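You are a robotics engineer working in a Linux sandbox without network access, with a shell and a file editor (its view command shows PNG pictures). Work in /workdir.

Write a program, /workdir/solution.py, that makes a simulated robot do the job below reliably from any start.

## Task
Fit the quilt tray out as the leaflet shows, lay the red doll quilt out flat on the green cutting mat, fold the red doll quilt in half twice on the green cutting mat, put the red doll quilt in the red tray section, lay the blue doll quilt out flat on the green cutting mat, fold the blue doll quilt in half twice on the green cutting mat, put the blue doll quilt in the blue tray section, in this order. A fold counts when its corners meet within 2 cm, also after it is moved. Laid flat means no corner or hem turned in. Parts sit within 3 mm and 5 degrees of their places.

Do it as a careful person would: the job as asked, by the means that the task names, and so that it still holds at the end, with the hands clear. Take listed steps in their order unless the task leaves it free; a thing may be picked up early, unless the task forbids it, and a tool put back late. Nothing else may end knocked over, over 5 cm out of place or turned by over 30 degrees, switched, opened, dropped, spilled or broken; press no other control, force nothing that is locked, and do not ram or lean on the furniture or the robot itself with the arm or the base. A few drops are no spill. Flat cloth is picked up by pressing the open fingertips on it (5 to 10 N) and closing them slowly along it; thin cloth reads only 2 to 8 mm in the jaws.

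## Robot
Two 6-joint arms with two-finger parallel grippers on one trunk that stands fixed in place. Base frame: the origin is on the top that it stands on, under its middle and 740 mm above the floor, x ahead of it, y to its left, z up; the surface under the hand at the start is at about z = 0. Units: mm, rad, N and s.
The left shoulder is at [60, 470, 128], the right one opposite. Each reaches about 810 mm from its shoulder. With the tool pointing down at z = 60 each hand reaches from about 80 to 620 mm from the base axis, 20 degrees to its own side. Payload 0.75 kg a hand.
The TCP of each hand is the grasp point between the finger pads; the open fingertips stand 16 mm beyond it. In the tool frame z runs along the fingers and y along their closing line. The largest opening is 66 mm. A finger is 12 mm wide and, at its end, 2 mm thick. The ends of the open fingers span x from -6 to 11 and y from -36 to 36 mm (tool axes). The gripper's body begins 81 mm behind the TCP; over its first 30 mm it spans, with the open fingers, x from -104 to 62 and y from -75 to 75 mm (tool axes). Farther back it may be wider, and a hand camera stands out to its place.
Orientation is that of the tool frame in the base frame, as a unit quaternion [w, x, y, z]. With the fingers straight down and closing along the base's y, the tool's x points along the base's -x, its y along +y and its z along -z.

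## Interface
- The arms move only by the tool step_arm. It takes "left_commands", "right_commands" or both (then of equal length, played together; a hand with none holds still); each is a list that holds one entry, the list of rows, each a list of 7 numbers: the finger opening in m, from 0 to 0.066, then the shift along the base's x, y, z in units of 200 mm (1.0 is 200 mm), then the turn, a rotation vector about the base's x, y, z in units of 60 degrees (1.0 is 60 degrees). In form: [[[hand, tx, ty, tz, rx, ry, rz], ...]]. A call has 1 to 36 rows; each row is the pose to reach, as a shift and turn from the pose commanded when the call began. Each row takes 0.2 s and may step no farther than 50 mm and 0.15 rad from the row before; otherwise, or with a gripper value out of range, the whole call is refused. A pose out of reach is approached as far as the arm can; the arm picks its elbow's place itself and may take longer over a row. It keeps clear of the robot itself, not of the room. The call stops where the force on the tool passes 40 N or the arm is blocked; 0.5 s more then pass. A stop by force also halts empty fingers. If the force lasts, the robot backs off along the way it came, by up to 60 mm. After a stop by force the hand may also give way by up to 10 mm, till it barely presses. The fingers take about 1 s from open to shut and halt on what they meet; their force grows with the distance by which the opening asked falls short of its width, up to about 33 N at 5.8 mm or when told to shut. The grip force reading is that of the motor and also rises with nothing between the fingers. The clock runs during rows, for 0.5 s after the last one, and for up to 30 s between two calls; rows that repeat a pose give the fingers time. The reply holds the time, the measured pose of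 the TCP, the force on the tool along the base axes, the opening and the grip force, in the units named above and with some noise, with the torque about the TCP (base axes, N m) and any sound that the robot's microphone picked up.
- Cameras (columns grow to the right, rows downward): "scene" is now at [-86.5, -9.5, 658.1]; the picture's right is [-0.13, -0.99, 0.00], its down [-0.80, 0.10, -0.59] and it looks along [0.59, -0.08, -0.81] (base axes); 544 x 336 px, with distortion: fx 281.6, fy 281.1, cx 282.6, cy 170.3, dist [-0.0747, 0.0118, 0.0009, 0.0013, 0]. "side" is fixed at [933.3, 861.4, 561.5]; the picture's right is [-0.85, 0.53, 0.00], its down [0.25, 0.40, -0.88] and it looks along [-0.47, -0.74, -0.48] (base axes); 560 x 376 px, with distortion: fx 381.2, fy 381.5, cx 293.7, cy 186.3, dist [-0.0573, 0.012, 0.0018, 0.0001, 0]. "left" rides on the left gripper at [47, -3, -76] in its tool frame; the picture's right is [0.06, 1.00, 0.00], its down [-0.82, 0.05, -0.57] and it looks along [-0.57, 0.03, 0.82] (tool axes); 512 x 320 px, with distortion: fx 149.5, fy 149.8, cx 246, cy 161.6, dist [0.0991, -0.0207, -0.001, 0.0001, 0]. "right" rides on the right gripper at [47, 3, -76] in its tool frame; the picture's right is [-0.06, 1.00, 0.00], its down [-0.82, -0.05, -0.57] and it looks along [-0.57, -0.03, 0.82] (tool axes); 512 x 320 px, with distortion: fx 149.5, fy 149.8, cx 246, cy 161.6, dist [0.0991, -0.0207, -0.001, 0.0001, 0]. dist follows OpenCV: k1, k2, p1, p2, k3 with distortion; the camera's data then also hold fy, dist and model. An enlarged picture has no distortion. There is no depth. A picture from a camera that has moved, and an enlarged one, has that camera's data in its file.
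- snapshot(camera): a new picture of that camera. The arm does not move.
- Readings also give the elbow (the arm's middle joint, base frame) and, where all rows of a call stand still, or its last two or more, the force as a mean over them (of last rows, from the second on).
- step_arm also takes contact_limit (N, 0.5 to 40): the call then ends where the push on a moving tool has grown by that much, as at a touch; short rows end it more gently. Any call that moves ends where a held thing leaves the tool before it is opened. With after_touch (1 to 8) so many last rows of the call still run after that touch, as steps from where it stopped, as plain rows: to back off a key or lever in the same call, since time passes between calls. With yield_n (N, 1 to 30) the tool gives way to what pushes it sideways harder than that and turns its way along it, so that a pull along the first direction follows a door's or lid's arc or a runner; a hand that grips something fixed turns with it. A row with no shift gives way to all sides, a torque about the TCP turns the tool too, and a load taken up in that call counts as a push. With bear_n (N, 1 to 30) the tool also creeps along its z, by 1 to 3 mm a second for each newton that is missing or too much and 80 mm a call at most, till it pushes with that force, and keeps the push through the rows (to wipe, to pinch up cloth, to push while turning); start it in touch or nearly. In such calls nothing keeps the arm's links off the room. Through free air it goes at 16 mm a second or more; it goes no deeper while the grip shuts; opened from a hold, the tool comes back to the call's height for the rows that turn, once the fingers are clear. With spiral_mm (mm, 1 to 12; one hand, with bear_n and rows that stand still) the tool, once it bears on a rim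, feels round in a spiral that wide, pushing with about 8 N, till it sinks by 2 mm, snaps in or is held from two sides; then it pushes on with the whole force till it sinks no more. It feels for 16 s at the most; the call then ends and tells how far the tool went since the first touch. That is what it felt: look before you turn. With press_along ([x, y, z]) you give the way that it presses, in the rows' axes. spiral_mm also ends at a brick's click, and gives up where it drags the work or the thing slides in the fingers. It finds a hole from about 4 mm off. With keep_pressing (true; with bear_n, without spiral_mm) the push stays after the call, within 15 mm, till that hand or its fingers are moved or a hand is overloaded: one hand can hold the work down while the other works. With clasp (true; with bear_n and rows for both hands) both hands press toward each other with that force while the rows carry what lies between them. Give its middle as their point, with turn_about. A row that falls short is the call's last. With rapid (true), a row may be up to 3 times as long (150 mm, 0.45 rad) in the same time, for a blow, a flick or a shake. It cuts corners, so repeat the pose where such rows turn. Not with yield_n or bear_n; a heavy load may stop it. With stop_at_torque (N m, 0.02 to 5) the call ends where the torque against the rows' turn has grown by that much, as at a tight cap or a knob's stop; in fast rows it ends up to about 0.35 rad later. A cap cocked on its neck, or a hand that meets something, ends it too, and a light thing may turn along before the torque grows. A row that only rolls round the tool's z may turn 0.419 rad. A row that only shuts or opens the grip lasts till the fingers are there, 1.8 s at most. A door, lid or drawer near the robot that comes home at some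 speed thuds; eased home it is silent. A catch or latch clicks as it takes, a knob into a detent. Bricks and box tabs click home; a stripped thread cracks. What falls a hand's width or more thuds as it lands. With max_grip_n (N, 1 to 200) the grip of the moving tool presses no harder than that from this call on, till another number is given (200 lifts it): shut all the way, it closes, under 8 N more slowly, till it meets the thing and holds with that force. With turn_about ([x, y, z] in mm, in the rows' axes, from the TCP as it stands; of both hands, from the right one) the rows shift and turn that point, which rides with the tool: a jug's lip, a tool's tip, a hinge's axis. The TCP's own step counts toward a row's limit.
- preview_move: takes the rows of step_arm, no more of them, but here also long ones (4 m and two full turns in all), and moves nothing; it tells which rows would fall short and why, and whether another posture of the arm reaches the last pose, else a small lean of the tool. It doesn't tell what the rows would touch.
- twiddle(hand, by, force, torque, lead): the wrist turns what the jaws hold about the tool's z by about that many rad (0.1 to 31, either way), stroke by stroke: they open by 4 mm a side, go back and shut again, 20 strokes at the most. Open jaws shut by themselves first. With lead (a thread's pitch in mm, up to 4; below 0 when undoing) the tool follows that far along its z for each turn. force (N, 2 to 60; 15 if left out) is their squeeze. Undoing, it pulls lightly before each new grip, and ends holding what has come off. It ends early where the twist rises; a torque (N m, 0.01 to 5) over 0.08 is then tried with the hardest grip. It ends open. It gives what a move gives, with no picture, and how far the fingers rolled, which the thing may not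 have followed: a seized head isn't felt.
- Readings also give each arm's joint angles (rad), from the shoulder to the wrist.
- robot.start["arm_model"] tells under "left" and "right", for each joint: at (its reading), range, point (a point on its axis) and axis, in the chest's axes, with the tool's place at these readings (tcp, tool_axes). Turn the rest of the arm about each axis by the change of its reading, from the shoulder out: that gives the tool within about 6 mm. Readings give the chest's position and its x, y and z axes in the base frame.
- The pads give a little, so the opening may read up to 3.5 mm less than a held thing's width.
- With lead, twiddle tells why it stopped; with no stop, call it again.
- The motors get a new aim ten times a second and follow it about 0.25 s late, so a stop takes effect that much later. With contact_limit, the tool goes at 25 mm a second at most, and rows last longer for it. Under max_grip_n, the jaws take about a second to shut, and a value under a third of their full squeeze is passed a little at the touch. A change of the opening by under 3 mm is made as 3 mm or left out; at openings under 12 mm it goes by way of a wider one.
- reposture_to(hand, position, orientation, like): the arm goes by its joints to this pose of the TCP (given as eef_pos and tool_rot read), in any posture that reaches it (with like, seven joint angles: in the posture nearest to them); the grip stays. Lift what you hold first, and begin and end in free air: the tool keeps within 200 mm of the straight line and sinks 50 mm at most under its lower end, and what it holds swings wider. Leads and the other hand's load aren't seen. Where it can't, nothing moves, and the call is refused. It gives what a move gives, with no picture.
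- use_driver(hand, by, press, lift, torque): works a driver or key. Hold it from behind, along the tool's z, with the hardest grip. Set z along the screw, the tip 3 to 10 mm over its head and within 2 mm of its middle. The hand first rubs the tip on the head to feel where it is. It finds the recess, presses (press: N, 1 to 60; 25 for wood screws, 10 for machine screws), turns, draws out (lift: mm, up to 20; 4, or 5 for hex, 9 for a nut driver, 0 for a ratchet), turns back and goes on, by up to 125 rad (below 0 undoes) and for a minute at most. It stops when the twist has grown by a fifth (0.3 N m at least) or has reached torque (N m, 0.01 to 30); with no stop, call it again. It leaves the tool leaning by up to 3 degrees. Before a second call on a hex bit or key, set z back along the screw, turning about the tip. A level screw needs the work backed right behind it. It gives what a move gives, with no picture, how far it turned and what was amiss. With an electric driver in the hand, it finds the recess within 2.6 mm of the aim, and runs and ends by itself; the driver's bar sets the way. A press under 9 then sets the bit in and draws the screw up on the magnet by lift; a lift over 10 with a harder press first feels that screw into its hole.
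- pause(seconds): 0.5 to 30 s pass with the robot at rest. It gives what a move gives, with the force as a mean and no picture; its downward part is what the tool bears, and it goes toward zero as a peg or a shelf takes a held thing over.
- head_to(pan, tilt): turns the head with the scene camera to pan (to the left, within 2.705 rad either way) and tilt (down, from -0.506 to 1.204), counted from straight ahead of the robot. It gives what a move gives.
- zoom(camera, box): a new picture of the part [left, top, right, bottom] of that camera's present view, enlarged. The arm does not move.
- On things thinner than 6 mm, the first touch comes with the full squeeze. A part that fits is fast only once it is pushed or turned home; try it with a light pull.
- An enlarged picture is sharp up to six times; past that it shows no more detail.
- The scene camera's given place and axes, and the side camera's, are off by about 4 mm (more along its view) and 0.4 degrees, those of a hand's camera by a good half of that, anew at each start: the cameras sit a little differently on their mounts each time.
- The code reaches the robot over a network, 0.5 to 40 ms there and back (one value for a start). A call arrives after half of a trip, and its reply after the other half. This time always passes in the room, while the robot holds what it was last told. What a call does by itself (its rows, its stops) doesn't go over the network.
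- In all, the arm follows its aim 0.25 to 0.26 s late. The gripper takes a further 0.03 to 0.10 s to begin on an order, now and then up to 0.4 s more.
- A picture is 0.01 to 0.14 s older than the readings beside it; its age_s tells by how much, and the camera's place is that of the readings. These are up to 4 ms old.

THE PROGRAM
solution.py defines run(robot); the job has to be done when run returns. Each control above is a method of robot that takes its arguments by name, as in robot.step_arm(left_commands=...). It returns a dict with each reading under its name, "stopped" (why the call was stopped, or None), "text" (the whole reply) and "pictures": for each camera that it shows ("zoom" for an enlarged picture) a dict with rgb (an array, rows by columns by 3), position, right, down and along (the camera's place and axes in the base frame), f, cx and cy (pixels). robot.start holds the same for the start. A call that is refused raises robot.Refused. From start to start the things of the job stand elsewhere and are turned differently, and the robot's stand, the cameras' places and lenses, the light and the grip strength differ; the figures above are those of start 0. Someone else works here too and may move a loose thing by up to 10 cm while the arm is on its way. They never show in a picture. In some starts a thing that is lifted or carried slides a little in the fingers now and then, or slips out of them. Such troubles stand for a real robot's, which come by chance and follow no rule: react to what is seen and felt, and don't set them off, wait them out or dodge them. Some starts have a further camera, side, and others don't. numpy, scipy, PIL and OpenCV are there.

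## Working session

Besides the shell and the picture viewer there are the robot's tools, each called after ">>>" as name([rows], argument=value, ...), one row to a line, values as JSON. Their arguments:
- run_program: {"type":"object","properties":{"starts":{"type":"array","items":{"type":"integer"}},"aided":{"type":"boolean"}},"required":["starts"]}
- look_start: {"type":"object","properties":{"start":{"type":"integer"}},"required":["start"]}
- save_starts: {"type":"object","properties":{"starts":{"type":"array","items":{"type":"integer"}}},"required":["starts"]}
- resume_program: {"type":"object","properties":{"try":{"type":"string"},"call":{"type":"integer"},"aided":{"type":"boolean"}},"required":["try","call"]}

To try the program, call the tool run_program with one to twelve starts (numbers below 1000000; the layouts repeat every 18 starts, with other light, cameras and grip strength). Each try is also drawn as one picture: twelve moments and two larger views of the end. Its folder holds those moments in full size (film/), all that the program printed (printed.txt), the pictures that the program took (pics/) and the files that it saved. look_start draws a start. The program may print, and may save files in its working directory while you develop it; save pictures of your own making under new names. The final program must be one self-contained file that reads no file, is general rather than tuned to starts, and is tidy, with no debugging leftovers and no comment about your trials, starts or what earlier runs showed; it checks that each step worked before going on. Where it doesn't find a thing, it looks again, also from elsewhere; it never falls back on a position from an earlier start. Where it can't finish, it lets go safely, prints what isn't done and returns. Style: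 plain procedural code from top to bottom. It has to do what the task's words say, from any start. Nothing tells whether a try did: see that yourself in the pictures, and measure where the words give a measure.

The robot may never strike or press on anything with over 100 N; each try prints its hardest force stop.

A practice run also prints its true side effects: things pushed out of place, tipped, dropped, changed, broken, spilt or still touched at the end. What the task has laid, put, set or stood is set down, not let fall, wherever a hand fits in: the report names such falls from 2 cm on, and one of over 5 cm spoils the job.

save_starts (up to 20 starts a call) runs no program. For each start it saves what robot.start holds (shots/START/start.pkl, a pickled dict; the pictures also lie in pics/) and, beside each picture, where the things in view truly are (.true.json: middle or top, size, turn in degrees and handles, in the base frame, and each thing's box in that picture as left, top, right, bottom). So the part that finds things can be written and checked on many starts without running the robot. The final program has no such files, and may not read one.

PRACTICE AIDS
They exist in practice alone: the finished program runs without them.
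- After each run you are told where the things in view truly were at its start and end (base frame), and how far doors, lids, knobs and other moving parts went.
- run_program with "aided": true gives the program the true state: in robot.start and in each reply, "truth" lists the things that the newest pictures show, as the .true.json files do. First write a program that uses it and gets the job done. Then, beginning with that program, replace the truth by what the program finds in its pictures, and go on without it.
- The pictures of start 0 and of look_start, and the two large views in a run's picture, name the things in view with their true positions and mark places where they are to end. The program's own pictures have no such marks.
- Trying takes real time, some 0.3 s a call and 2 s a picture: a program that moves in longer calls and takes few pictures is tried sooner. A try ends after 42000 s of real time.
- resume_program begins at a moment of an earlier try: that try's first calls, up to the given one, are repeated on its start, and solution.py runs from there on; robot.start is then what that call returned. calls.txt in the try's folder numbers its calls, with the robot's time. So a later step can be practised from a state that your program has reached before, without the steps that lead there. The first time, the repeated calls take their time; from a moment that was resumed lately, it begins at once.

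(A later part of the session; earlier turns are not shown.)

```bash
cd /workdir; cat src/20_camera.py src/30_shapes.py
```

```text
# ---------------------------------------------------------------- cameras

def project(camera, points):
    """The pixels at which points are seen."""
    offset = np.asarray(points, float) - camera["position"]
    depth = np.maximum(offset @ camera["along"], 1.0)
    x, y = offset @ camera["right"] / depth, offset @ camera["down"] / depth
    if "dist" in camera:
        k1, k2, p1, p2 = camera["dist"][:4]
        r = x * x + y * y
        scale = 1 + k1 * np.minimum(r, 3.5) + k2 * np.minimum(r, 3.5) ** 2
        x, y = (x * scale + 2 * p1 * x * y + p2 * (r + 2 * x * x),
                y * scale + 2 * p2 * x * y + p1 * (r + 2 * y * y))
    return np.stack([camera["f"] * x + camera["cx"], camera.get("fy", camera["f"]) * y + camera["cy"]], -1)


def rays(camera, pixels):
    lens = np.array([[camera["f"], 0, camera["cx"]], [0, camera.get("fy", camera["f"]), camera["cy"]], [0, 0, 1]])
    plain = cv2.undistortPointsIter(np.asarray(pixels, float).reshape(-1, 1, 2), lens,
                                    np.array(camera.get("dist", np.zeros(5))), None, None, (3, 30, 1e-6))[:, 0]
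    return plain[:, :1] * camera["right"] + plain[:, 1:] * camera["down"] + camera["along"]


def on_plane(origin, directions, z=0.0):
    """Where rays from a point meet a level plane."""
    return (origin + directions * (z - origin[2]) / np.minimum(directions[:, 2:], -1e-3))[:, :2]


def shifted(camera, twist, pivot):
    """A camera shifted and turned about a pivot."""
    rotation = spin(twist[3:])
    axes = {key: rotation @ camera[key] for key in ("right", "down", "along")}
    return {**camera, **axes, "position": pivot + twist[:3] + rotation @ (camera["position"] - pivot)}


def corrected(name, camera):
    """A camera's data with what is known of its error taken out."""
    camera = {**camera, "mat colour": state["mat colour"].get(name)}
    if name == "scene":
        return shifted(camera, state["scene error"], camera["position"])
    tip, axes = read_tool(name)
    return shifted(camera, error_terms(name, tip, axes) @ state["offsets"][name], tip)


def present_view(name):
    """The corrected data of a camera as it stands now."""
    camera, tip, axes = state["mounts"][name]
    if name != "scene":
        tip_now, axes_now = read_tool(name)
        camera = shifted(camera, np.r_[tip_now - tip, spin_between(axes, axes_now)], tip)
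    return corrected(name, camera)


def snapshot(name):
    camera = call("snapshot", camera=name)["pictures"][name]
    state["mounts"][name] = (camera, *(read_tool(name) if name in HANDS else (None, None)))
    return corrected(name, camera)


def zoom(name, points):
    """An enlarged picture that takes in the points."""
    view = present_view(name)
    size = np.array(view["rgb"].shape[1::-1])
    pixels = project(view, points)
    low = np.clip(pixels.min(0), 0, size - 40)
    high = np.clip(pixels.max(0), low + 40, size)
    reply = call("zoom", camera=name, box=[int(value) for value in (*low, *high)])
    return corrected(name, reply["pictures"]["zoom"])


def from_above(camera, low, high, z=0.0, scale=1.0):
    """A level patch of the room as a map: rows run along x, columns along y."""
    grid = np.stack(np.meshgrid(np.arange(low[0], high[0], scale), np.arange(low[1], high[1], scale),
                                indexing="ij"), -1)
    pixels = project(camera, at_height(grid, z)).astype(np.float32)
    return cv2.remap(np.ascontiguousarray(camera["rgb"]), pixels[..., 0], pixels[..., 1], cv2.INTER_LINEAR)


def hue_mask(rgb, hues, least_saturation, least_value=50, blur=1.0):
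    """The pixels whose hue (in degrees) lies in a range."""
    hsv = cv2.cvtColor(cv2.GaussianBlur(np.ascontiguousarray(rgb), (0, 0), blur), cv2.COLOR_RGB2HSV_FULL)
    inside = (hsv[..., 0] * (360 / 256) - hues[0]) % 360 <= hues[1] - hues[0]
    return inside & (hsv[..., 1] >= least_saturation) & (hsv[..., 2] >= least_value)


def largest(mask):
    labels, count = ndimage.label(mask)
    if not count:
        return mask
    return labels == 1 + np.argmax(np.bincount(labels.ravel())[1:])


# ---------------------------------------------------------------- calibration on the mat's grid

def green(rgb):
    return hue_mask(rgb, (78, 182), 26, blur=1.5)


def tones(rgb):
    """How magenta, how warm and how bright pixels are, on a log scale."""
    return np.log(rgb + 10.0) @ np.array([[1, 1, 0], [-2, 0, 1], [1, -1, 0]])


def note_mat_colour(name, camera):
    state["mat colour"][name] = np.median(tones(camera["rgb"][largest(green(camera["rgb"]))]), 0)


def grid_marks(camera):
    """Pixels on the mat's bright lines, and the lines' normals there."""
    inside = ndimage.binary_erosion(largest(ndimage.binary_closing(green(camera["rgb"]), iterations=2)), iterations=4)
    light = np.log(camera["rgb"][..., :2].mean(2) + 10.0)
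    du, dv, duu, dvv, duv = (ndimage.gaussian_filter(light, 1.3, order=order)
                             for order in ((0, 1), (1, 0), (0, 2), (2, 0), (1, 1)))
    bend = (duu + dvv) / 2 - np.hypot((duu - dvv) / 2, duv)
    angle = 0.5 * np.arctan2(-2 * duv, dvv - duu)
    normal = np.stack([np.cos(angle), np.sin(angle)], -1)
    to_crest = -(du * normal[..., 0] + dv * normal[..., 1]) / np.minimum(bend, -1e-9)
    crest = inside & (abs(to_crest) < 0.55) & (bend < 0)
    if crest.sum() < 500:
        return np.zeros((0, 2)), np.zeros((0, 2))
    crest &= bend < np.percentile(bend[crest], 18)
    return np.argwhere(crest)[:, ::-1] + to_crest[crest, None] * normal[crest], normal[crest]


def on_mat(points):
    """Plane points in the mat's own axes."""
    return turned(points - state["mat"][:2], -state["mat"][2])


def fit_grid(camera, pivot):
    """The camera's error by the mat's grid, and its covariance; None where the grid doesn't fit."""
    pixels, normals = grid_marks(camera)
    if len(pixels) < 150:
        return None
    directions = rays(camera, pixels)

    def landing(directions, twist):
        origin = pivot + twist[:3] + spin(twist[3:]) @ (camera["position"] - pivot)
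        return on_mat(on_plane(origin, directions @ spin(twist[3:]).T))

    still, index = np.zeros(6), np.arange(len(pixels))
    spots = landing(directions, still)
    tangent = landing(rays(camera, pixels + normals[:, ::-1] * [-1, 1]), still) - spots
    axis = (abs(tangent[:, 0]) > abs(tangent[:, 1])).astype(int)
    per_pixel = abs(landing(rays(camera, pixels + normals), still) - spots)[index, axis].clip(0.3)
    prior = np.diag(np.array([8, 8, 8, 0.06, 0.06, 0.06]) ** -2.0)
    best = (0.25, None)
    for tilt in ((0, 0), (0.05, 0), (-0.05, 0), (0, 0.05), (0, -0.05)):
        twist = np.r_[0, 0, 0, tilt, 0]
        for width in (12, 8, 8, 5, 5, 3, 3, 2, 1, 1, 0.6, 0.6):
            across = landing(directions, twist)[index, axis]
            off = (across - np.clip(np.round(across / MAT_GRID), -3, 3) * MAT_GRID) / per_pixel
            slope = np.stack([(landing(directions, twist + nudge)[index, axis] - across) / per_pixel / 1e-4
                              for nudge in np.eye(6) * 1e-4], 1)
            weight = 0.1 / (width * (1 + (off / width) ** 2)) ** 2
            covariance = np.linalg.inv(slope.T @ (slope * weight[:, None]) + prior)
            twist = twist - covariance @ (slope.T @ (weight * off) + prior @ twist)
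            twist[:2] = turned(wrap(turned(twist[:2], -state["mat"][2]), MAT_GRID), state["mat"][2])
        share = np.mean(abs(off) < 0.8) - 5 * np.mean(abs(landing(directions, twist)).max(1) > MAT_HALF + 5)
        if share > best[0] + 0.02:
            best = (share, (twist, covariance))
    return best[1]


def square_around(middle, half, z=0.0):
    return at_height(middle[:2] + half * np.array([[-1, -1], [-1, 1], [1, 1], [1, -1]]), z)


def find_mat():
    """Finds the mat with the scene camera and corrects that camera by the grid."""
    state["scene error"] = np.zeros(6)
    camera = snapshot("scene")
    seen = largest(ndimage.binary_opening(green(camera["rgb"]), iterations=2))
    if seen.sum() < 2000:
        return False
    points = on_plane(camera["position"], rays(camera, np.argwhere(seen)[:, ::-1]))
    middle, size, angle = cv2.minAreaRect(points.astype(np.float32))
    if not 1.5 * MAT_HALF < min(size) <= max(size) < 2.3 * MAT_HALF:
        return False
    state["mat"] = np.r_[middle, wrap(np.radians(angle), np.pi / 2)]
    camera = zoom("scene", square_around(state["mat"], MAT_HALF + 20))
    pixels, _ = grid_marks(camera)
    if len(pixels) < 150:
        return False
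    marks = on_plane(camera["position"], rays(camera, pixels)) - middle
    yaws = state["mat"][2] + np.linspace(-0.08, 0.08, 41)
    phases = np.array([np.exp(2j * np.pi * turned(marks, -yaw) / MAT_GRID).mean(0) for yaw in yaws])
    best = np.argmax(abs(phases).sum(1))
    state["mat"] = np.r_[middle + turned(np.angle(phases[best]) * MAT_GRID / (2 * np.pi), yaws[best]), yaws[best]]
    fit = fit_grid(camera, camera["position"])
    if fit:
        state["scene error"] = fit[0]
        note_mat_colour("scene", camera)
    return fit is not None


def learn_offsets(hand):
    """Improves the hand's error model by one picture of the grid; tells whether that worked."""
    tip, axes = read_tool(hand)
    camera = snapshot(hand)
    fit = fit_grid(camera, true_tool(hand)[0])
    if fit is None:
        return False
    terms, doubt = error_terms(hand, tip, axes), state["doubt"][hand]
    spread = terms @ doubt @ terms.T + fit[1] + np.diag(np.array([0.4] * 3 + [0.002] * 3) ** 2)
    if fit[0] @ np.linalg.solve(spread, fit[0]) > 80:
        return False
    gain = doubt @ terms.T @ np.linalg.inv(spread)
    state["offsets"][hand] = state["offsets"][hand] + gain @ fit[0]
    state["doubt"][hand] = doubt - gain @ terms @ doubt
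    note_mat_colour(hand, camera)
    return True


def finger_offset(pictures, camera, tip, axes):
    """How far the open fingertips lie from where their camera's data put them, in the tool's axes."""
    light = np.sort([picture.max(2) for picture in pictures], 0)[-2]
    light = cv2.GaussianBlur(cv2.resize(light, None, fx=4, fy=4, interpolation=cv2.INTER_CUBIC), (0, 0), 2)
    sights = []
    for side in (-1, 1):
        near = project(camera, tip + axes @ [2, side * WIDE_OPEN / 2, 0]).astype(int) * 4
        u, v = np.meshgrid(np.arange(-70, 71) + near[0], np.arange(-70, 71) + near[1])
        dark = largest(light[v, u] < np.mean(np.percentile(light[v, u], (8, 55))))
        pixels = np.c_[u[dark], v[dark]]
        ends = [pixels[pixels @ way > (pixels @ way).max() - 1.5].mean(0)
                for way in ((-0.55 * side, -0.83), (-side, 0.08))]
        sight = rays(camera, (np.mean(ends, 0) - 1.5) / 4)[0] @ axes
        sights.append(sight / sight[2])
    depth = WIDE_OPEN / (sights[1][1] - sights[0][1])
    offset = (camera["position"] - tip) @ axes + depth * np.mean(sights, 0) - [FINGER_MIDDLE, 0, 0]
    return offset if np.linalg.norm(offset) < 14 else np.zeros(3)


def calibrate():
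    """Ties the scene camera and both hands to the mat."""
    park()
    pan, tilt = state["readings"]["head pan, tilt"]
    for turn in ((0, 0), (0.3, 0), (-0.3, 0), (0, -0.2), (0, 0.2)):
        if any(turn):
            call("head_to", pan=pan + turn[0], tilt=min(tilt + turn[1], 1.2))
        if find_mat():
            break
    else:
        raise Unfinished("the cutting mat was not found")
    stations = ((-60, 120, 150, -0.5, 0), (-150, 130, 120, 0.4, 0), (-120, 40, 110, -0.3, 0.35),
                (20, 110, 110, -1.5, 0), (40, 90, 120, -0.8, 0.3), (-130, 100, 150, -1.3, 0))
    for hand in HANDS:
        good, pictures = 0, []
        for x, y, z, yaw, lean in stations:
            point = at_height(state["mat"][:2] + [x, y * SIDE[hand]], z)
            move({hand: reaching(hand, point, yaw * SIDE[hand], lean)}, rest=1)
            good += learn_offsets(hand)
            pictures.append(state["mounts"][hand][0]["rgb"])
        state["fingers"][hand] = finger_offset(pictures, *state["mounts"][hand])
        park([hand])
        if good < 2:
            raise Unfinished(f"the {hand} hand's camera could not see the mat's grid")


def begin(robot):
    start = robot.start
    state.clear()
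    state.update(robot=robot, readings=dict(start),
                 opening={hand: WIDE_OPEN for hand in HANDS}, slack={hand: np.zeros(6) for hand in HANDS},
                 offsets={hand: np.zeros(18) for hand in HANDS}, doubt={hand: np.eye(18) for hand in HANDS})
    state["mat colour"], state["fingers"] = {}, {hand: np.zeros(3) for hand in HANDS}
    state["mounts"] = {hand: (start["pictures"][hand], *read_tool(hand)) for hand in HANDS}


# ---------------------------------------------------------------- finding the rigid things
# A thing's frame is a 4 x 4 matrix with its origin under its middle and its first axis along it.

def frame_of(place, axes):
    frame = np.eye(4)
    frame[:3, :3], frame[:3, 3] = axes, place
    return frame


def upright(place, yaw):
    return frame_of(place, spin(yaw * UP))


def placed(frame, points):
    return np.asarray(points, float) @ frame[:3, :3].T + frame[:3, 3]


def twisted(frame, twist):
    """A frame shifted and turned in its own axes."""
    return frame @ frame_of(twist[:3], spin(twist[3:]))


def twist_between(before, after):
    step = np.linalg.inv(before) @ after
    return np.r_[step[:3, 3], spin_between(np.eye(3), step[:3, :3])]


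def loop(points):
    return list(zip(points, points[1:] + points[:1]))


def rim(u, v, z):
    return loop([(-u, -v, z), (u, -v, z), (u, v, z), (-u, v, z)])


def prism(profile, depth):
    """The edges of a profile drawn out to both sides by a vector."""
    back, front = ([np.add(point, np.multiply(depth, side)) for point in profile] for side in (-1, 1))
    return loop(back) + loop(front) + list(zip(back, front))


def shape_of(edges, boxes, tops, spacing):
    """A thing's points along its edges, its solid boxes and its level faces (z, box, colour, outlined)."""
    points, directions = [], []
    for start, end in np.array(edges, float):
        count = max(2, int(np.linalg.norm(end - start) / spacing))
        points += [start + (end - start) * (index + 1) / (count + 1) for index in range(count)]
        directions += [unit(end - start)] * count
    boxes = np.array(boxes, float).reshape(-1, 3, 2)
    return {"points": np.array(points), "directions": np.array(directions), "boxes": boxes, "tops": tops,
            "radius": float(np.hypot(*abs(boxes[:, :2]).max((0, 2))))}


def tray_shape():
    edges = rim(203, 106, 50) + rim(195, 98, 50) + rim(195, 98, FLOOR) + [((0, -92, FLOOR), (0, 92, FLOOR))] * 2
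    walls = [(-203, 203, 98, 106, 0, 50), (-203, 203, -106, -98, 0, 50), (195, 203, -106, 106, 0, 50),
             (-203, -195, -106, 106, 0, 50), (-203, 203, -106, 106, 0, FLOOR)]
    tops = [(50, (-203, 203, -106, 106), None, True), (50, (-195, 195, -98, 98), None, True),
            (FLOOR, (-150, 0, -65, 65), "red", False), (FLOOR, (0, 150, -65, 65), "blue", False)]
    return shape_of(edges, walls, tops, 5.0)


def divider_shape():
    teeth = [(-97, -81), (-39, -21), (21, 39), (81, 97)]
    crest = [point for low, high in teeth
             for point in ((low, 0, NOTCH), (low, 0, 56), (high, 0, 56), (high, 0, NOTCH))]
    boxes = [(-97, 97, -6, 6, 0, NOTCH)] + [(low, high, -6, 6, 0, 56) for low, high in teeth]
    tops = [(56, (low, high, -6, 6), "pale", True) for low, high in teeth]
    tops += [(NOTCH, (middle - 14, middle + 14, -6, 6), "pale", False) for middle in (-60, 0, 60)]
    return shape_of(prism([(-97, 0, 0), *crest[1:-1], (97, 0, 0)], (0, 6, 0)), boxes, tops, 2.5)


def block_shape(colour):
    profile = [(0, v, z) for v, z in ((-16, 0), (-7, 0), (-7, GROOVE), (7, GROOVE), (7, 0),
                                      (16, 0), (16, 32), (-16, 32))]
    boxes = [(-20, 20, -16, 16, GROOVE, 32), (-20, 20, 7, 16, 0, 32), (-20, 20, -16, -7, 0, 32)]
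    return shape_of(prism(profile, (20, 0, 0)), boxes, [(32, (-20, 20, -16, 16), colour, True)], 1.5)


def likeness(camera, rgb, colour):
    """How well pixels match a colour, from 0 to 1; the mat serves as the white balance."""
    middle, spread = COLOURS[colour]
    return np.exp(-0.5 * (((tones(rgb) - camera["mat colour"] - middle) / spread) ** 2).sum(-1))


def box_means(image, box, half, reach):
    """An image's mean over a box (in cells from its middle), for all shifts up to a reach."""
    sums, size = cv2.integral(image.astype(np.float32)), 2 * reach + 1
    top, bottom, left, right = np.round(box).astype(int) + half - reach + [0, 1, 0, 1]
    total = sum(sign * sums[row:row + size, column:column + size]
                for sign, row, column in ((1, bottom, right), (-1, top, right), (-1, bottom, left), (1, top, left)))
    return total / ((bottom - top) * (right - left))


def search(camera, shape, middle, reach, yaws, cell=1.5, allowed=None):
    """The score and frame of the best upright match of a thing's level faces round a place."""
    reach = int(reach / cell)
    half = reach + int(shape["radius"] / cell) + 3
    cells = np.stack(np.mgrid[-half:half + 1, -half:half + 1], -1) * cell
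    shifts = cells[half - reach:half + reach + 1, half - reach:half + reach + 1]
    smooth = cv2.GaussianBlur(np.ascontiguousarray(camera["rgb"]), (0, 0), 0.8)
    best = (0.0, None)
    for yaw in yaws:
        frame, patches, outline, colour = upright(middle, yaw), {}, [], []
        for z, box, name, outlined in shape["tops"]:
            if z not in patches:
                pixels = project(camera, placed(frame, at_height(cells, z))).astype(np.float32)
                patch = cv2.remap(smooth, pixels[..., 0], pixels[..., 1], cv2.INTER_LINEAR).astype(np.float32)
                slopes = [np.tanh(np.linalg.norm(slope, axis=-1) / 30) for slope in np.gradient(patch, axis=(0, 1))]
                patches[z] = {None: patch, "slopes": slopes}
            layers = patches[z]
            u0, u1, v0, v1 = np.array(box) / cell
            if outlined:
                outline += [box_means(layers["slopes"][0], (u, u, v0, v1), half, reach) for u in (u0, u1)]
                outline += [box_means(layers["slopes"][1], (u0, u1, v, v), half, reach) for v in (v0, v1)]
            if name:
                if name not in layers:
                    layers[name] = likeness(camera, layers[None], name)
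                colour.append(box_means(layers[name], (u0 + 1, u1 - 1, v0 + 1, v1 - 1), half, reach))
        score = np.sqrt(np.clip(outline, 0, 1)).mean(0) ** 2 * np.mean(colour, 0)
        places = placed(frame, at_height(shifts, 0.0))
        if allowed:
            score = score * allowed(places)
        index = np.unravel_index(np.argmax(score), score.shape)
        if score[index] > best[0]:
            best = (float(score[index]), upright(places[index], yaw))
    return best


def hidden(eye, points, shape, frame):
    """Which points a thing hides from an eye."""
    inverse = np.linalg.inv(frame)
    start = placed(inverse, points)
    way = placed(inverse, eye) - start
    limits = (shape["boxes"] + [0.3, -0.3] - start[:, None, :, None]) / (way[:, None, :, None] + 1e-9)
    enter, leave = limits.min(3).max(2), limits.max(3).min(2)
    return ((enter < leave) & (leave > 0) & (enter < 1)).any(1)


def edge_images(camera):
    """A picture's colour slopes, and where it doesn't show the dark robot."""
    if "slopes" not in camera:
        smooth = cv2.GaussianBlur(camera["rgb"].astype(np.float32), (0, 0), 1.0)
        camera["slopes"] = np.gradient(smooth, axis=(0, 1))[::-1]
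        bright, chroma = smooth.max(2), np.ptp(smooth, axis=2)
        robot = ndimage.binary_opening((bright < 100) & (chroma < 28), iterations=2)
        camera["clear"] = ndimage.binary_erosion(~robot, iterations=5).astype(np.float32)
    return camera["slopes"], camera["clear"]


def sample(image, pixels):
    pixels = pixels.astype(np.float32)
    return cv2.remap(image, pixels[..., 0], pixels[..., 1], cv2.INTER_LINEAR)


def edge_offsets(camera, shape, frame, others, reach):
    """For a thing's visible edge points: the distance to the edge in the picture, its
    strength, how that distance changes with the frame, and the size of a pixel there."""
    (slope_u, slope_v), clear = edge_images(camera)
    points = placed(frame, shape["points"])
    pixels = project(camera, points)
    depth = (points - camera["position"]) @ camera["along"]
    seen = (depth > 20) & (sample(clear, pixels[None])[0] > 0.9)
    for thing in ((shape, frame), *others):
        seen &= ~hidden(camera["position"], points, *thing)
    if seen.sum() < 5:
        return np.zeros(0), np.zeros(0), np.zeros((0, 6)), np.zeros(0)
    own, pixels, size = shape["points"][seen], pixels[seen], depth[seen] / camera["f"]
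    tangent = project(camera, placed(frame, own + shape["directions"][seen])) - pixels
    normal = tangent[:, ::-1] * [-1, 1] / np.linalg.norm(tangent, axis=1, keepdims=True).clip(1e-6)
    steps = np.linspace(-1, 1, 31) * np.clip(reach / size, 2.5, 30)[:, None]
    probes = pixels[:, None] + steps[..., None] * normal[:, None]
    across = sample(slope_u, probes) * normal[:, None, :1] + sample(slope_v, probes) * normal[:, None, 1:]
    strength = np.linalg.norm(across, axis=2) * (sample(clear, probes) > 0.9)
    peak = (strength[:, 1:-1] >= strength[:, :-2]) & (strength[:, 1:-1] >= strength[:, 2:])
    choice = np.argmax(peak * np.sqrt(strength[:, 1:-1]) * np.exp(-np.linspace(-1, 1, 29) ** 2), 1)
    index = np.arange(len(own))
    change = np.stack([((project(camera, placed(twisted(frame, nudge), own)) - pixels) * normal).sum(1) / 1e-4
                       for nudge in np.eye(6) * 1e-4], 1)
    return steps[index, choice + 1], strength[index, choice + 1] * peak[index, choice], change, size


def fit_edges(cameras, shape, frame, doubt, others=(), reach=4.0):
    """Refines a thing's frame by its edges; also gives the share of them that were found.

    doubt tells how far the frame may be off along and about its own axes.
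    """
    first, prior = frame, np.diag(np.asarray(doubt, float) ** -2)
    for part in (1, 1, 0.7, 0.5, 0.35, 0.25, 0.25):
        found = [edge_offsets(camera, shape, frame, others, reach * part) for camera in cameras]
        off, strength, change, size = (np.concatenate(column) for column in zip(*found))
        if len(off) < 15:
            return first, 0.0
        width = np.maximum(0.4 * reach * part / size, 0.8)
        trust = strength ** 2 / (strength ** 2 + 10.0 ** 2)
        weight = 0.3 * trust / (width ** 2 + off ** 2) / (1 + (off / width) ** 2)
        normal_matrix = change.T @ (change * weight[:, None]) + prior
        frame = twisted(frame, np.linalg.solve(
            normal_matrix, change.T @ (weight * off) - prior @ twist_between(first, frame)))
    return frame, float(np.mean(trust * (abs(off) < np.maximum(1.2, 0.4 / size))))


def extent(shape, frame, margin=0.0):
    """The corners of a box round a thing."""
    low, high = shape["boxes"][:, :, 0].min(0) - margin, shape["boxes"][:, :, 1].max(0) + margin
    return placed(frame, [(u, v, z) for u in (low[0], high[0]) for v in (low[1], high[1])
                          for z in (low[2] + margin, high[2])])
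```

```bash
cd /workdir; cat src/50_see_cloth.py src/60_flatten.py
```

```text
# ---------------------------------------------------------------- seeing the quilts

CELL = 1.5
SHORT_SIDE, LONG_SIDE, LAYER = 275.0, 298.0, 7.0


def table_limits():
    return state["mat"][:2] + [-290, -340], state["mat"][:2] + [420, 580]


def table_cells():
    low, high = table_limits()
    return np.stack(np.meshgrid(np.arange(low[0], high[0], CELL), np.arange(low[1], high[1], CELL), indexing="ij"), -1)


def filled(points):
    """The table's cells inside the hull of plane points."""
    mask = np.zeros(table_cells().shape[:2], np.uint8)
    corners = np.round((points - table_limits()[0]) / CELL).astype(np.int32)[:, ::-1]
    return cv2.fillConvexPoly(mask, cv2.convexHull(np.ascontiguousarray(corners)), 1) > 0


def fabrics(camera):
    """The table's tones, where they may be fabric of any kind, and where surely red or blue fabric."""
    smooth = cv2.GaussianBlur(from_above(camera, *table_limits(), 0.0, CELL).astype(np.float32), (0, 0), 0.8)
    tone = tones(smooth) - camera["mat colour"]
    magenta, warm, bright = np.moveaxis(tone, -1, 0)
    red = (magenta > 0.65) & (warm > 0.55)
    blue = (magenta > 0.3) & (warm < -0.05) & (bright > -1.3)
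    cream = (magenta > 0.15) & (warm - 0.6 * bright < 0.3) & (bright > -0.5)
    covered = (magenta > 0.27) & (bright > -0.9) & (abs(on_mat(table_cells())).max(-1) < MAT_HALF - 5)
    return tone, red | blue | cream | covered, {"red": red, "blue": blue}


def quilt_mask(camera, colour):
    """The table's cells behind a quilt; whatever looks as it did in the backdrop is left out."""
    tone, fabric, dyed = fabrics(camera)
    if "fixtures" in state:
        fabric &= ~(state["fixtures"] & (abs(tone - state["backdrop"]).max(-1) < 0.2))
    tray = extent(TRAY, state["tray"], 4)
    fabric &= ~filled(on_plane(camera["position"], tray - camera["position"]))
    fabric = ndimage.binary_opening(ndimage.binary_closing(fabric, iterations=2), iterations=3) & fabric
    dyed = {name: ndimage.binary_opening(mask & fabric, iterations=2) for name, mask in dyed.items()}
    away = {name: ndimage.distance_transform_edt(~mask) * CELL if mask.any() else np.inf for name, mask in dyed.items()}
    own = fabric & (away[colour] <= np.minimum(np.minimum(away["red"], away["blue"]), 70))
    labels, count = ndimage.label(ndimage.binary_fill_holes(ndimage.binary_closing(own, iterations=3)))
    votes = np.bincount(labels[dyed[colour]], minlength=count + 1)
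    votes[0] = votes[labels[-8]] = 0
    return (labels == np.argmax(votes)) & (votes.max() * CELL ** 2 > 1500)


def table_view():
    return zoom("scene", at_height(np.array(np.meshgrid(*np.transpose(table_limits()))).T.reshape(-1, 2), 0.0))


def note_backdrop():
    """Records what on the table looks like fabric, but is no quilt."""
    camera = table_view()
    state["backdrop"], fabric, _ = fabrics(camera)
    quilts = ndimage.binary_dilation(quilt_mask(camera, "red") | quilt_mask(camera, "blue"), iterations=3)
    state["fixtures"] = ndimage.binary_dilation(fabric & ~quilts, iterations=3) & ~quilts


def outline_of(camera, mask, thickness):
    """The outline of a slab that hides those cells: anticlockwise, in steps of 2 mm."""
    shrink = 1 - thickness / camera["position"][2]
    foot = (camera["position"][:2] - table_limits()[0]) / CELL * (1 - shrink)
    top = cv2.warpAffine(mask.astype(np.float32), np.c_[np.eye(2) * shrink, foot[::-1]], mask.shape[::-1]) > 0.5
    contours, _ = cv2.findContours((mask & top).astype(np.uint8), cv2.RETR_EXTERNAL, cv2.CHAIN_APPROX_NONE)
    points = max(contours, key=len)[:, 0, ::-1] * CELL + table_limits()[0]
    points = ndimage.gaussian_filter1d(points, 1.0, axis=0, mode="wrap")
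    points = points if cv2.contourArea(points.astype(np.float32), oriented=True) > 0 else points[::-1]
    way = np.r_[0, np.cumsum(np.linalg.norm(np.diff(points, axis=0), axis=1))]
    return np.stack([np.interp(np.arange(0, way[-1], 2.0), way, column) for column in points.T], 1)


def quilt_outline(colour, thickness=LAYER):
    """Looks for a quilt on the mat, then all over the table; gives its outline, or None."""
    park()
    view = square_around(state["mat"] + [-10, 25, 0], MAT_HALF + 45)
    camera = zoom("scene", view)
    mask = quilt_mask(camera, colour)
    if not mask.any() or (ndimage.binary_dilation(mask, iterations=3) & ~filled(view[:, :2])).any():
        camera = table_view()
        mask = quilt_mask(camera, colour)
    state["last seen"] = colour, mask, fabrics(camera)[2][colour]
    return outline_of(camera, mask, thickness) if mask.any() else None


def quilt_has_moved():
    """Whether the quilt that was last looked at shows somewhere else now; the hands may hide some of it."""
    colour, mask, dyed = state["last seen"]
    camera = zoom("scene", square_around(table_cells()[mask].mean(0), 230))
    known = ndimage.binary_dilation(mask | dyed | state["fixtures"], iterations=5)
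    new = ndimage.binary_opening(quilt_mask(camera, colour) & fabrics(camera)[2][colour] & ~known, iterations=2)
    return new.sum() * CELL ** 2 > 400


def line_through(points):
    """A point on the straight line that fits points, and its direction, which is theirs."""
    fit = cv2.fitLine(points.astype(np.float32), cv2.DIST_HUBER, 1.0, 0.01, 0.01)[:, 0].astype(float)
    return fit[2:], fit[:2] * np.sign(fit[:2] @ (points[-1] - points[0]))


def crossing(first, second):
    return first[0] + first[1] * np.linalg.lstsq(np.c_[first[1], -second[1]], second[0] - first[0], rcond=None)[0][0]


def four_corners(outline):
    """The corners of the four-sided figure that fits an outline, anticlockwise from the near right one."""
    middle, _, angle = cv2.minAreaRect(outline.astype(np.float32))
    own = turned(outline - middle, -wrap(np.radians(angle), np.pi / 2))
    ends = [np.argmax(own @ way) for way in ((-1, -1), (1, -1), (1, 1), (-1, 1))]
    sides = [np.roll(outline, -start, 0)[:max((end - start) % len(outline), 12)] for start, end in loop(ends)]
    lines = [line_through(side[len(side) // 12:-(len(side) // 12)]) for side in sides]
    return np.array([crossing(lines[index - 1], lines[index]) for index in range(4)])


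def side_lengths(corners):
    return np.linalg.norm(np.roll(corners, -1, 0) - corners, axis=1)


def roughness(outline, corners):
    """How far an outline and a figure's sides part at the most."""
    sides = np.vstack([np.linspace(start, end, 150) for start, end in loop(list(corners))])
    apart = np.linalg.norm(outline[:, None] - sides, axis=2)
    return max(apart.min(0).max(), apart.min(1).max())


def pattern_at(camera, corner, hems, z, margin=0):
    """The fine pattern beside a corner, as a map along its two hems."""
    steps = np.arange(2 - margin, 62 + margin)
    places = corner + np.stack(np.meshgrid(steps, steps, indexing="ij"), -1) @ hems
    pixels = project(camera, at_height(places, z)).astype(np.float32)
    light = np.log(camera["rgb"][..., 1] + 20.0).astype(np.float32)
    fine = cv2.GaussianBlur(light, (0, 0), 0.8) - cv2.GaussianBlur(light, (0, 0), 3.0)
    return cv2.remap(np.tanh(fine / 0.12), pixels[..., 0], pixels[..., 1], cv2.INTER_LINEAR)


def corner_by_pattern(camera, pattern, corner, hems, z):
    """Where a corner with a known pattern lies on top, near a place; or None."""
    best = (0.35, None)
    for turn in np.arange(-0.2, 0.21, 0.025):
        match = cv2.matchTemplate(pattern_at(camera, corner, turned(hems, turn), z, 24), pattern, cv2.TM_CCOEFF_NORMED)
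        if match.max() > best[0]:
            best = (match.max(), corner + (np.array(np.unravel_index(match.argmax(), match.shape)) - 24) @ turned(hems, turn))
    state["match"] = best[0]
    return best[1]

# ---------------------------------------------------------------- holding cloth

BITE, INSET = 26.0, 20.0
GRIPPER_BODY = np.array([(x, y, z) for x in (-104, 62) for y in (-75, 75) for z in (-97, -140)], float)


def biting(pose, inward, opening, rise):
    """The pose whose inner fingertip is at a pose's place, and higher than the outer one by a rise."""
    lean = np.arcsin(rise / max(opening, 11 + 1.3 * rise))
    return pose + np.r_[-inward * opening / 2 * np.cos(lean), opening / 2 * np.sin(lean), 0, inward * lean]


def press_on(poses, force, check=True):
    """Brings hands down on a quilt and presses; with check, only if the quilt is still where it was seen."""
    move({hand: [raised(where(hand), max(0, 100 - where(hand)[2])), raised(pose, 100), raised(pose, 35)]
          for hand, pose in poses.items()})
    if check and quilt_has_moved():
        return False
    move({hand: raised(pose, 9) for hand, pose in poses.items()}, step=12, rest=1)
    hold_still(poses, rows=7, bear_n=force, press_along=DOWN)
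    return True


def shut_along(ways, openings):
    """Shuts the fingers through openings while the hands go through as many poses."""
    commands = {hand + "_commands": [[[width / 1000, *row[1:]] for width, row in zip(openings[1:], rows_along(hand, way))]]
                for hand, way in ways.items()}
    state["opening"].update({hand: 0.0 for hand in ways})
    if call("step_arm", **commands)["stopped"] or max(gap(hand) for hand in ways) > 18:
        hold_still(ways)


def press_open(grasps, opening, rise, force):
    """Presses the open fingertips on cloth; tells whether it was still there.

    A grasp is the pose of the shut fingers and the way into the cloth. The finger on that
    side will stay in its place; with no such way, both fingers move.
    """
    starts = {hand: biting(*grasp, opening, rise) for hand, grasp in grasps.items()}
    state["opening"].update({hand: opening for hand in grasps})
    there = press_on(starts, force)
    state["landed"] = {hand: where(hand) - starts[hand] for hand in grasps}
    return there


def close_on(grasps, opening, rise):
    openings = np.r_[np.linspace(opening, 0, int(opening / 6) + 1), 0]
    shut_along({hand: [biting(*grasp, width, rise) + state["landed"][hand] for width in openings]
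                for hand, grasp in grasps.items()}, openings)


def pinch(grasps, opening, press=5.0):
    """Picks flat cloth up; gives the hands that hold some."""
    if not press_open(grasps, opening, 0.0, press):
        return []
    close_on(grasps, opening, 0.0)
    return holding(grasps)


def holding(hands):
    return [hand for hand in hands if gap(hand) > THINNEST]


def let_go(hands, opening=24.0):
    """Opens the fingers a little and draws them out backward."""
    grip(hands, opening, rows=2)
    move({hand: where(hand) - np.r_[60 * tool_axes(where(hand))[:, 2], 0, 0, 0] for hand in hands}, step=15)


def beside(hand, tip, other):
    """A grasp pose that closes about square to the line to the other hand and keeps clear of it; or None."""
    line = bearing(other - tip)
    line = outward(hand, tip) + wrap(line - outward(hand, tip))
    choices = [(lean, twist) for lean in np.arange(0, 0.8, 0.04) for twist in np.arange(-0.75, 0.8, 0.15)]
    for lean, twist in sorted(choices, key=lambda choice: choice[0] + 2 * abs(choice[1])):
        pose = np.r_[tip, 0, line + twist, heading(line + twist) * lean]
        bulk = ((GRIPPER_BODY @ tool_axes(pose).T)[:, :2] @ heading(line)).max()
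        if wrist_distance(hand, pose) < WRIST_REACH and bulk < np.linalg.norm(other - tip) / 2 - 12:
            return pose
    return None


def hem_grasps(left, right, inward):
    """The two hands' grasps at the ends of a hem, or None where they can't get there."""
    along = unit(left - right)
    tips = {"left": left - INSET * along + BITE * inward, "right": right + INSET * along + BITE * inward}
    grasps = {}
    for hand, other in zip(HANDS, HANDS[::-1]):
        pose = beside(hand, tips[hand], tips[other])
        if pose is None:
            return None
        closing = heading(pose[3] + np.pi / 2)
        grasps[hand] = pose, closing * np.sign(closing @ inward)
    return grasps


def facing(left, right, height, tilt=0.0):
    """The poses of hands that hold a hem between two points; tilt leans them away from the robot."""
    line, poses = bearing(left - right), {}
    inward = np.clip((245 - np.linalg.norm(left - right)) / 230, 0, 0.75)
    for hand, tip, yaw in (("left", left, line - np.pi), ("right", right, line)):
        poses[hand] = np.r_[tip, height, yaw, heading(yaw) * inward + tilt * heading(line - np.pi / 2)]
    return poses


def carry(stations, **options):
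    return move({hand: [poses[hand] for poses in stations] for hand in HANDS}, **options)


def span():
    return np.linalg.norm(where("left")[:3] - where("right")[:3])


# ---------------------------------------------------------------- laying a quilt out flat

def stretch():
    """Takes the hands apart until the hem between them is straight."""
    widest = LONG_SIDE - 2 * INSET
    while span() < widest - 6:
        before, along = span(), np.r_[unit(where("left")[:3] - where("right")[:3]), 0, 0, 0]
        stride = min(10, (widest - before) / 2)
        stopped = move({hand: where(hand) + SIDE[hand] * stride * along for hand in HANDS}, step=5)
        if stopped or span() - before < 0.9 * stride:
            move({hand: where(hand) - SIDE[hand] * 6 * along for hand in HANDS}, step=5)
            return


def lay_by_hem(grasps):
    """Hangs a quilt from both hands and draws it out on the mat toward the robot."""
    held = pinch(grasps, BITE + 12)
    move({hand: raised(where(hand), 70) for hand in HANDS}, step=20)
    held = holding(held)
    if len(held) < 2:
        let_go([hand for hand in HANDS if hand not in held], WIDE_OPEN)
        if held:
            park([hand for hand in HANDS if hand not in held])
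            draw_out(held[0])
        return
    mat_x, middle = state["mat"][0], state["mat"][1] + 28

    def station(x, z, tilt=0.4):
        return facing(np.array([x, middle + width / 2]), np.array([x, middle - width / 2]), z, tilt)

    width = min(span(), LONG_SIDE - 2 * INSET)
    carry([station(mat_x + 50, 250, 0.2), station(mat_x + 110, 330)])
    stretch()
    width = min(span(), LONG_SIDE - 2 * INSET)
    far = mat_x + 165
    if width > SHORT_SIDE - 2 * INSET - 14:
        depth = SHORT_SIDE if width > (SHORT_SIDE + LONG_SIDE) / 2 - 2 * INSET else LONG_SIDE
        drop, near = depth - BITE - 2, mat_x - 162 + BITE
        carry([station(far, drop + 25)], rest=3)
        way = [(far, drop + 18), (far - 40, drop - 8), (far - 110, drop - 30)]
    else:
        drop, near = SHORT_SIDE - BITE, mat_x - MAT_HALF
        carry([station(far, 350)], rest=3)
        way = [(far - 55, drop), (far - 130, drop - 30)]
    way += [(far + share * (near - far), z) for share, z in ((0.63, 0.72 * drop), (0.85, 0.4 * drop), (0.96, 30), (1, 12))]
    carry([station(x, z) for x, z in way], step=25, rest=1)
    state["let go at"] = np.array([near, middle])
    let_go(HANDS)


def draw_out(hand):
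    """Hangs a quilt from one hand and draws it out slantwise, so that a corner trails."""
    far, near = ((110, -45), (-190, 240)) if hand == "left" else ((110, 70), (-190, -60))
    far, near = state["mat"][:2] + far, state["mat"][:2] + near
    yaw = where(hand)[3] + outward(hand, far) - outward(hand, where(hand))
    lifted = reaching(hand, at_height(where(hand), 240), where(hand)[3])
    move({hand: [lifted, reaching(hand, at_height(far, 395), yaw, 0.5, reach=FULL_REACH)]}, rest=3)
    way = ((0.1, 350), (0.3, 290), (0.6, 200), (0.85, 100), (0.96, 35), (1, 14))
    move({hand: [reaching(hand, at_height(far + share * (near - far), z), yaw, 0.45, reach=FULL_REACH)
                 for share, z in way]}, step=28, rest=1)
    state["let go at"] = near
    let_go([hand], 40.0)


def outline_tips(outline):
    """The outline's sharp outer corners: their indices, and for every point how square it turns there."""
    before, after = outline - np.roll(outline, 14, 0), np.roll(outline, -14, 0) - outline
    turn = wrap(np.arctan2(*after.T[::-1]) - np.arctan2(*before.T[::-1]))
    tips = np.flatnonzero((turn > 0.7) & (turn == ndimage.maximum_filter1d(turn, 25, mode="wrap")))
    return tips, np.exp(-((turn - 1.5) / 0.5) ** 2)


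def hem_end(outline, tips, start, way):
    """Where the outline, followed from a tip, meets the next tip or stops being about straight."""
    order = (start + way * np.arange(min(len(outline) // 2, 175))) % len(outline)
    points, end = outline[order], start
    for count in range(15, len(order)):
        normal = turned(unit(points[count] - points[2]), np.pi / 2)
        if abs((points[2:count] - points[2]) @ normal).max() < 4 + 0.09 * count:
            end = order[count]
            if end in tips:
                break
    return end


def freshness(colour, point):
    """Low near the places where the quilt was last held or where a grasp has come to nothing."""
    tried = sum(np.exp(-(np.linalg.norm(point - place) / 40) ** 2) for place in state["tried"][colour])
    return np.linalg.norm(point - state.get("let go at", point)) / 300 - 0.6 * tried


def best_hem(colour, outline):
    """The grasps for the likeliest hem that runs from a true corner, roughly across the robot; or None."""
    tips, square = outline_tips(outline)
    best = (-np.inf, None)
    for tip in tips[square[tips] > 0.3]:
        for way in (1, -1):
            end = hem_end(outline, tips, tip, way)
            chord = (outline[end] - outline[tip]) * way
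            length = np.linalg.norm(chord)
            if not 150 < length < LONG_SIDE + 20 or abs(chord[1]) < 0.55 * length:
                continue
            left, right = sorted((outline[tip], outline[end]), key=lambda point: -point[1])
            grasps = hem_grasps(left, right, turned(unit(chord), np.pi / 2))
            score = length / 200 + 0.5 * (square[tip] + square[end]) + 2 * freshness(colour, (left + right) / 2)
            if grasps and score > best[0]:
                best = (score, grasps)
    return best[1]


def lay_by_corner(colour, outline):
    """Picks a quilt up by its likeliest corner and draws it out."""
    tips, square = outline_tips(outline)
    choices = []
    for index in [*tips, *range(0, len(outline), 25)]:
        around = outline[(index + np.array([-14, 14])) % len(outline)]
        point = outline[index] + 28 * turned(unit(around[1] - around[0]), np.pi / 2)
        for hand in HANDS:
            pose = reaching(hand, at_height(point, 0), outward(hand, point))
            score = square[index] + freshness(colour, point) - np.hypot(*pose[4:]) + 0.3 * SIDE[hand] - point[0] / 600
            choices.append((score, hand, pose))
    _, hand, pose = max(choices, key=lambda choice: choice[0])
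    state["tried"][colour].append(pose[:2])
    if pinch({hand: (pose, np.zeros(2))}, 48.0, press=6.0):
        move({hand: raised(where(hand), 70)}, step=20)
    if holding([hand]):
        draw_out(hand)
    else:
        let_go([hand], WIDE_OPEN)


def flat_corners(outline):
    """The corners of a quilt that lies flat, or None."""
    corners = four_corners(outline)
    sides = np.sort(side_lengths(corners).reshape(2, 2).min(0))
    flat = sides[0] > SHORT_SIDE - 7 and sides[1] > LONG_SIDE - 8 and roughness(outline, corners) < 9
    return corners if flat else None


def well_placed(corners):
    """Whether a flat quilt lies all on the mat, about square to it and near enough to be folded."""
    own = on_mat(corners)
    return abs(own).max() < MAT_HALF - 2 and own[:, 0].mean() < 5 and abs(own[1, 0] - own[2, 0]) < 45


def lay_flat(colour):
    """Lays a quilt out flat and square on the mat; gives its corners."""
    for _ in range(14):
        outline = quilt_outline(colour)
        if outline is None:
            raise Unfinished(f"the {colour} quilt was not found")
        corners = flat_corners(outline)
        if corners is not None and well_placed(corners):
            return corners
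        grasps = best_hem(colour, outline)
        if grasps:
            lay_by_hem(grasps)
        else:
            lay_by_corner(colour, outline)
    raise Unfinished(f"the {colour} quilt could not be laid flat")
```

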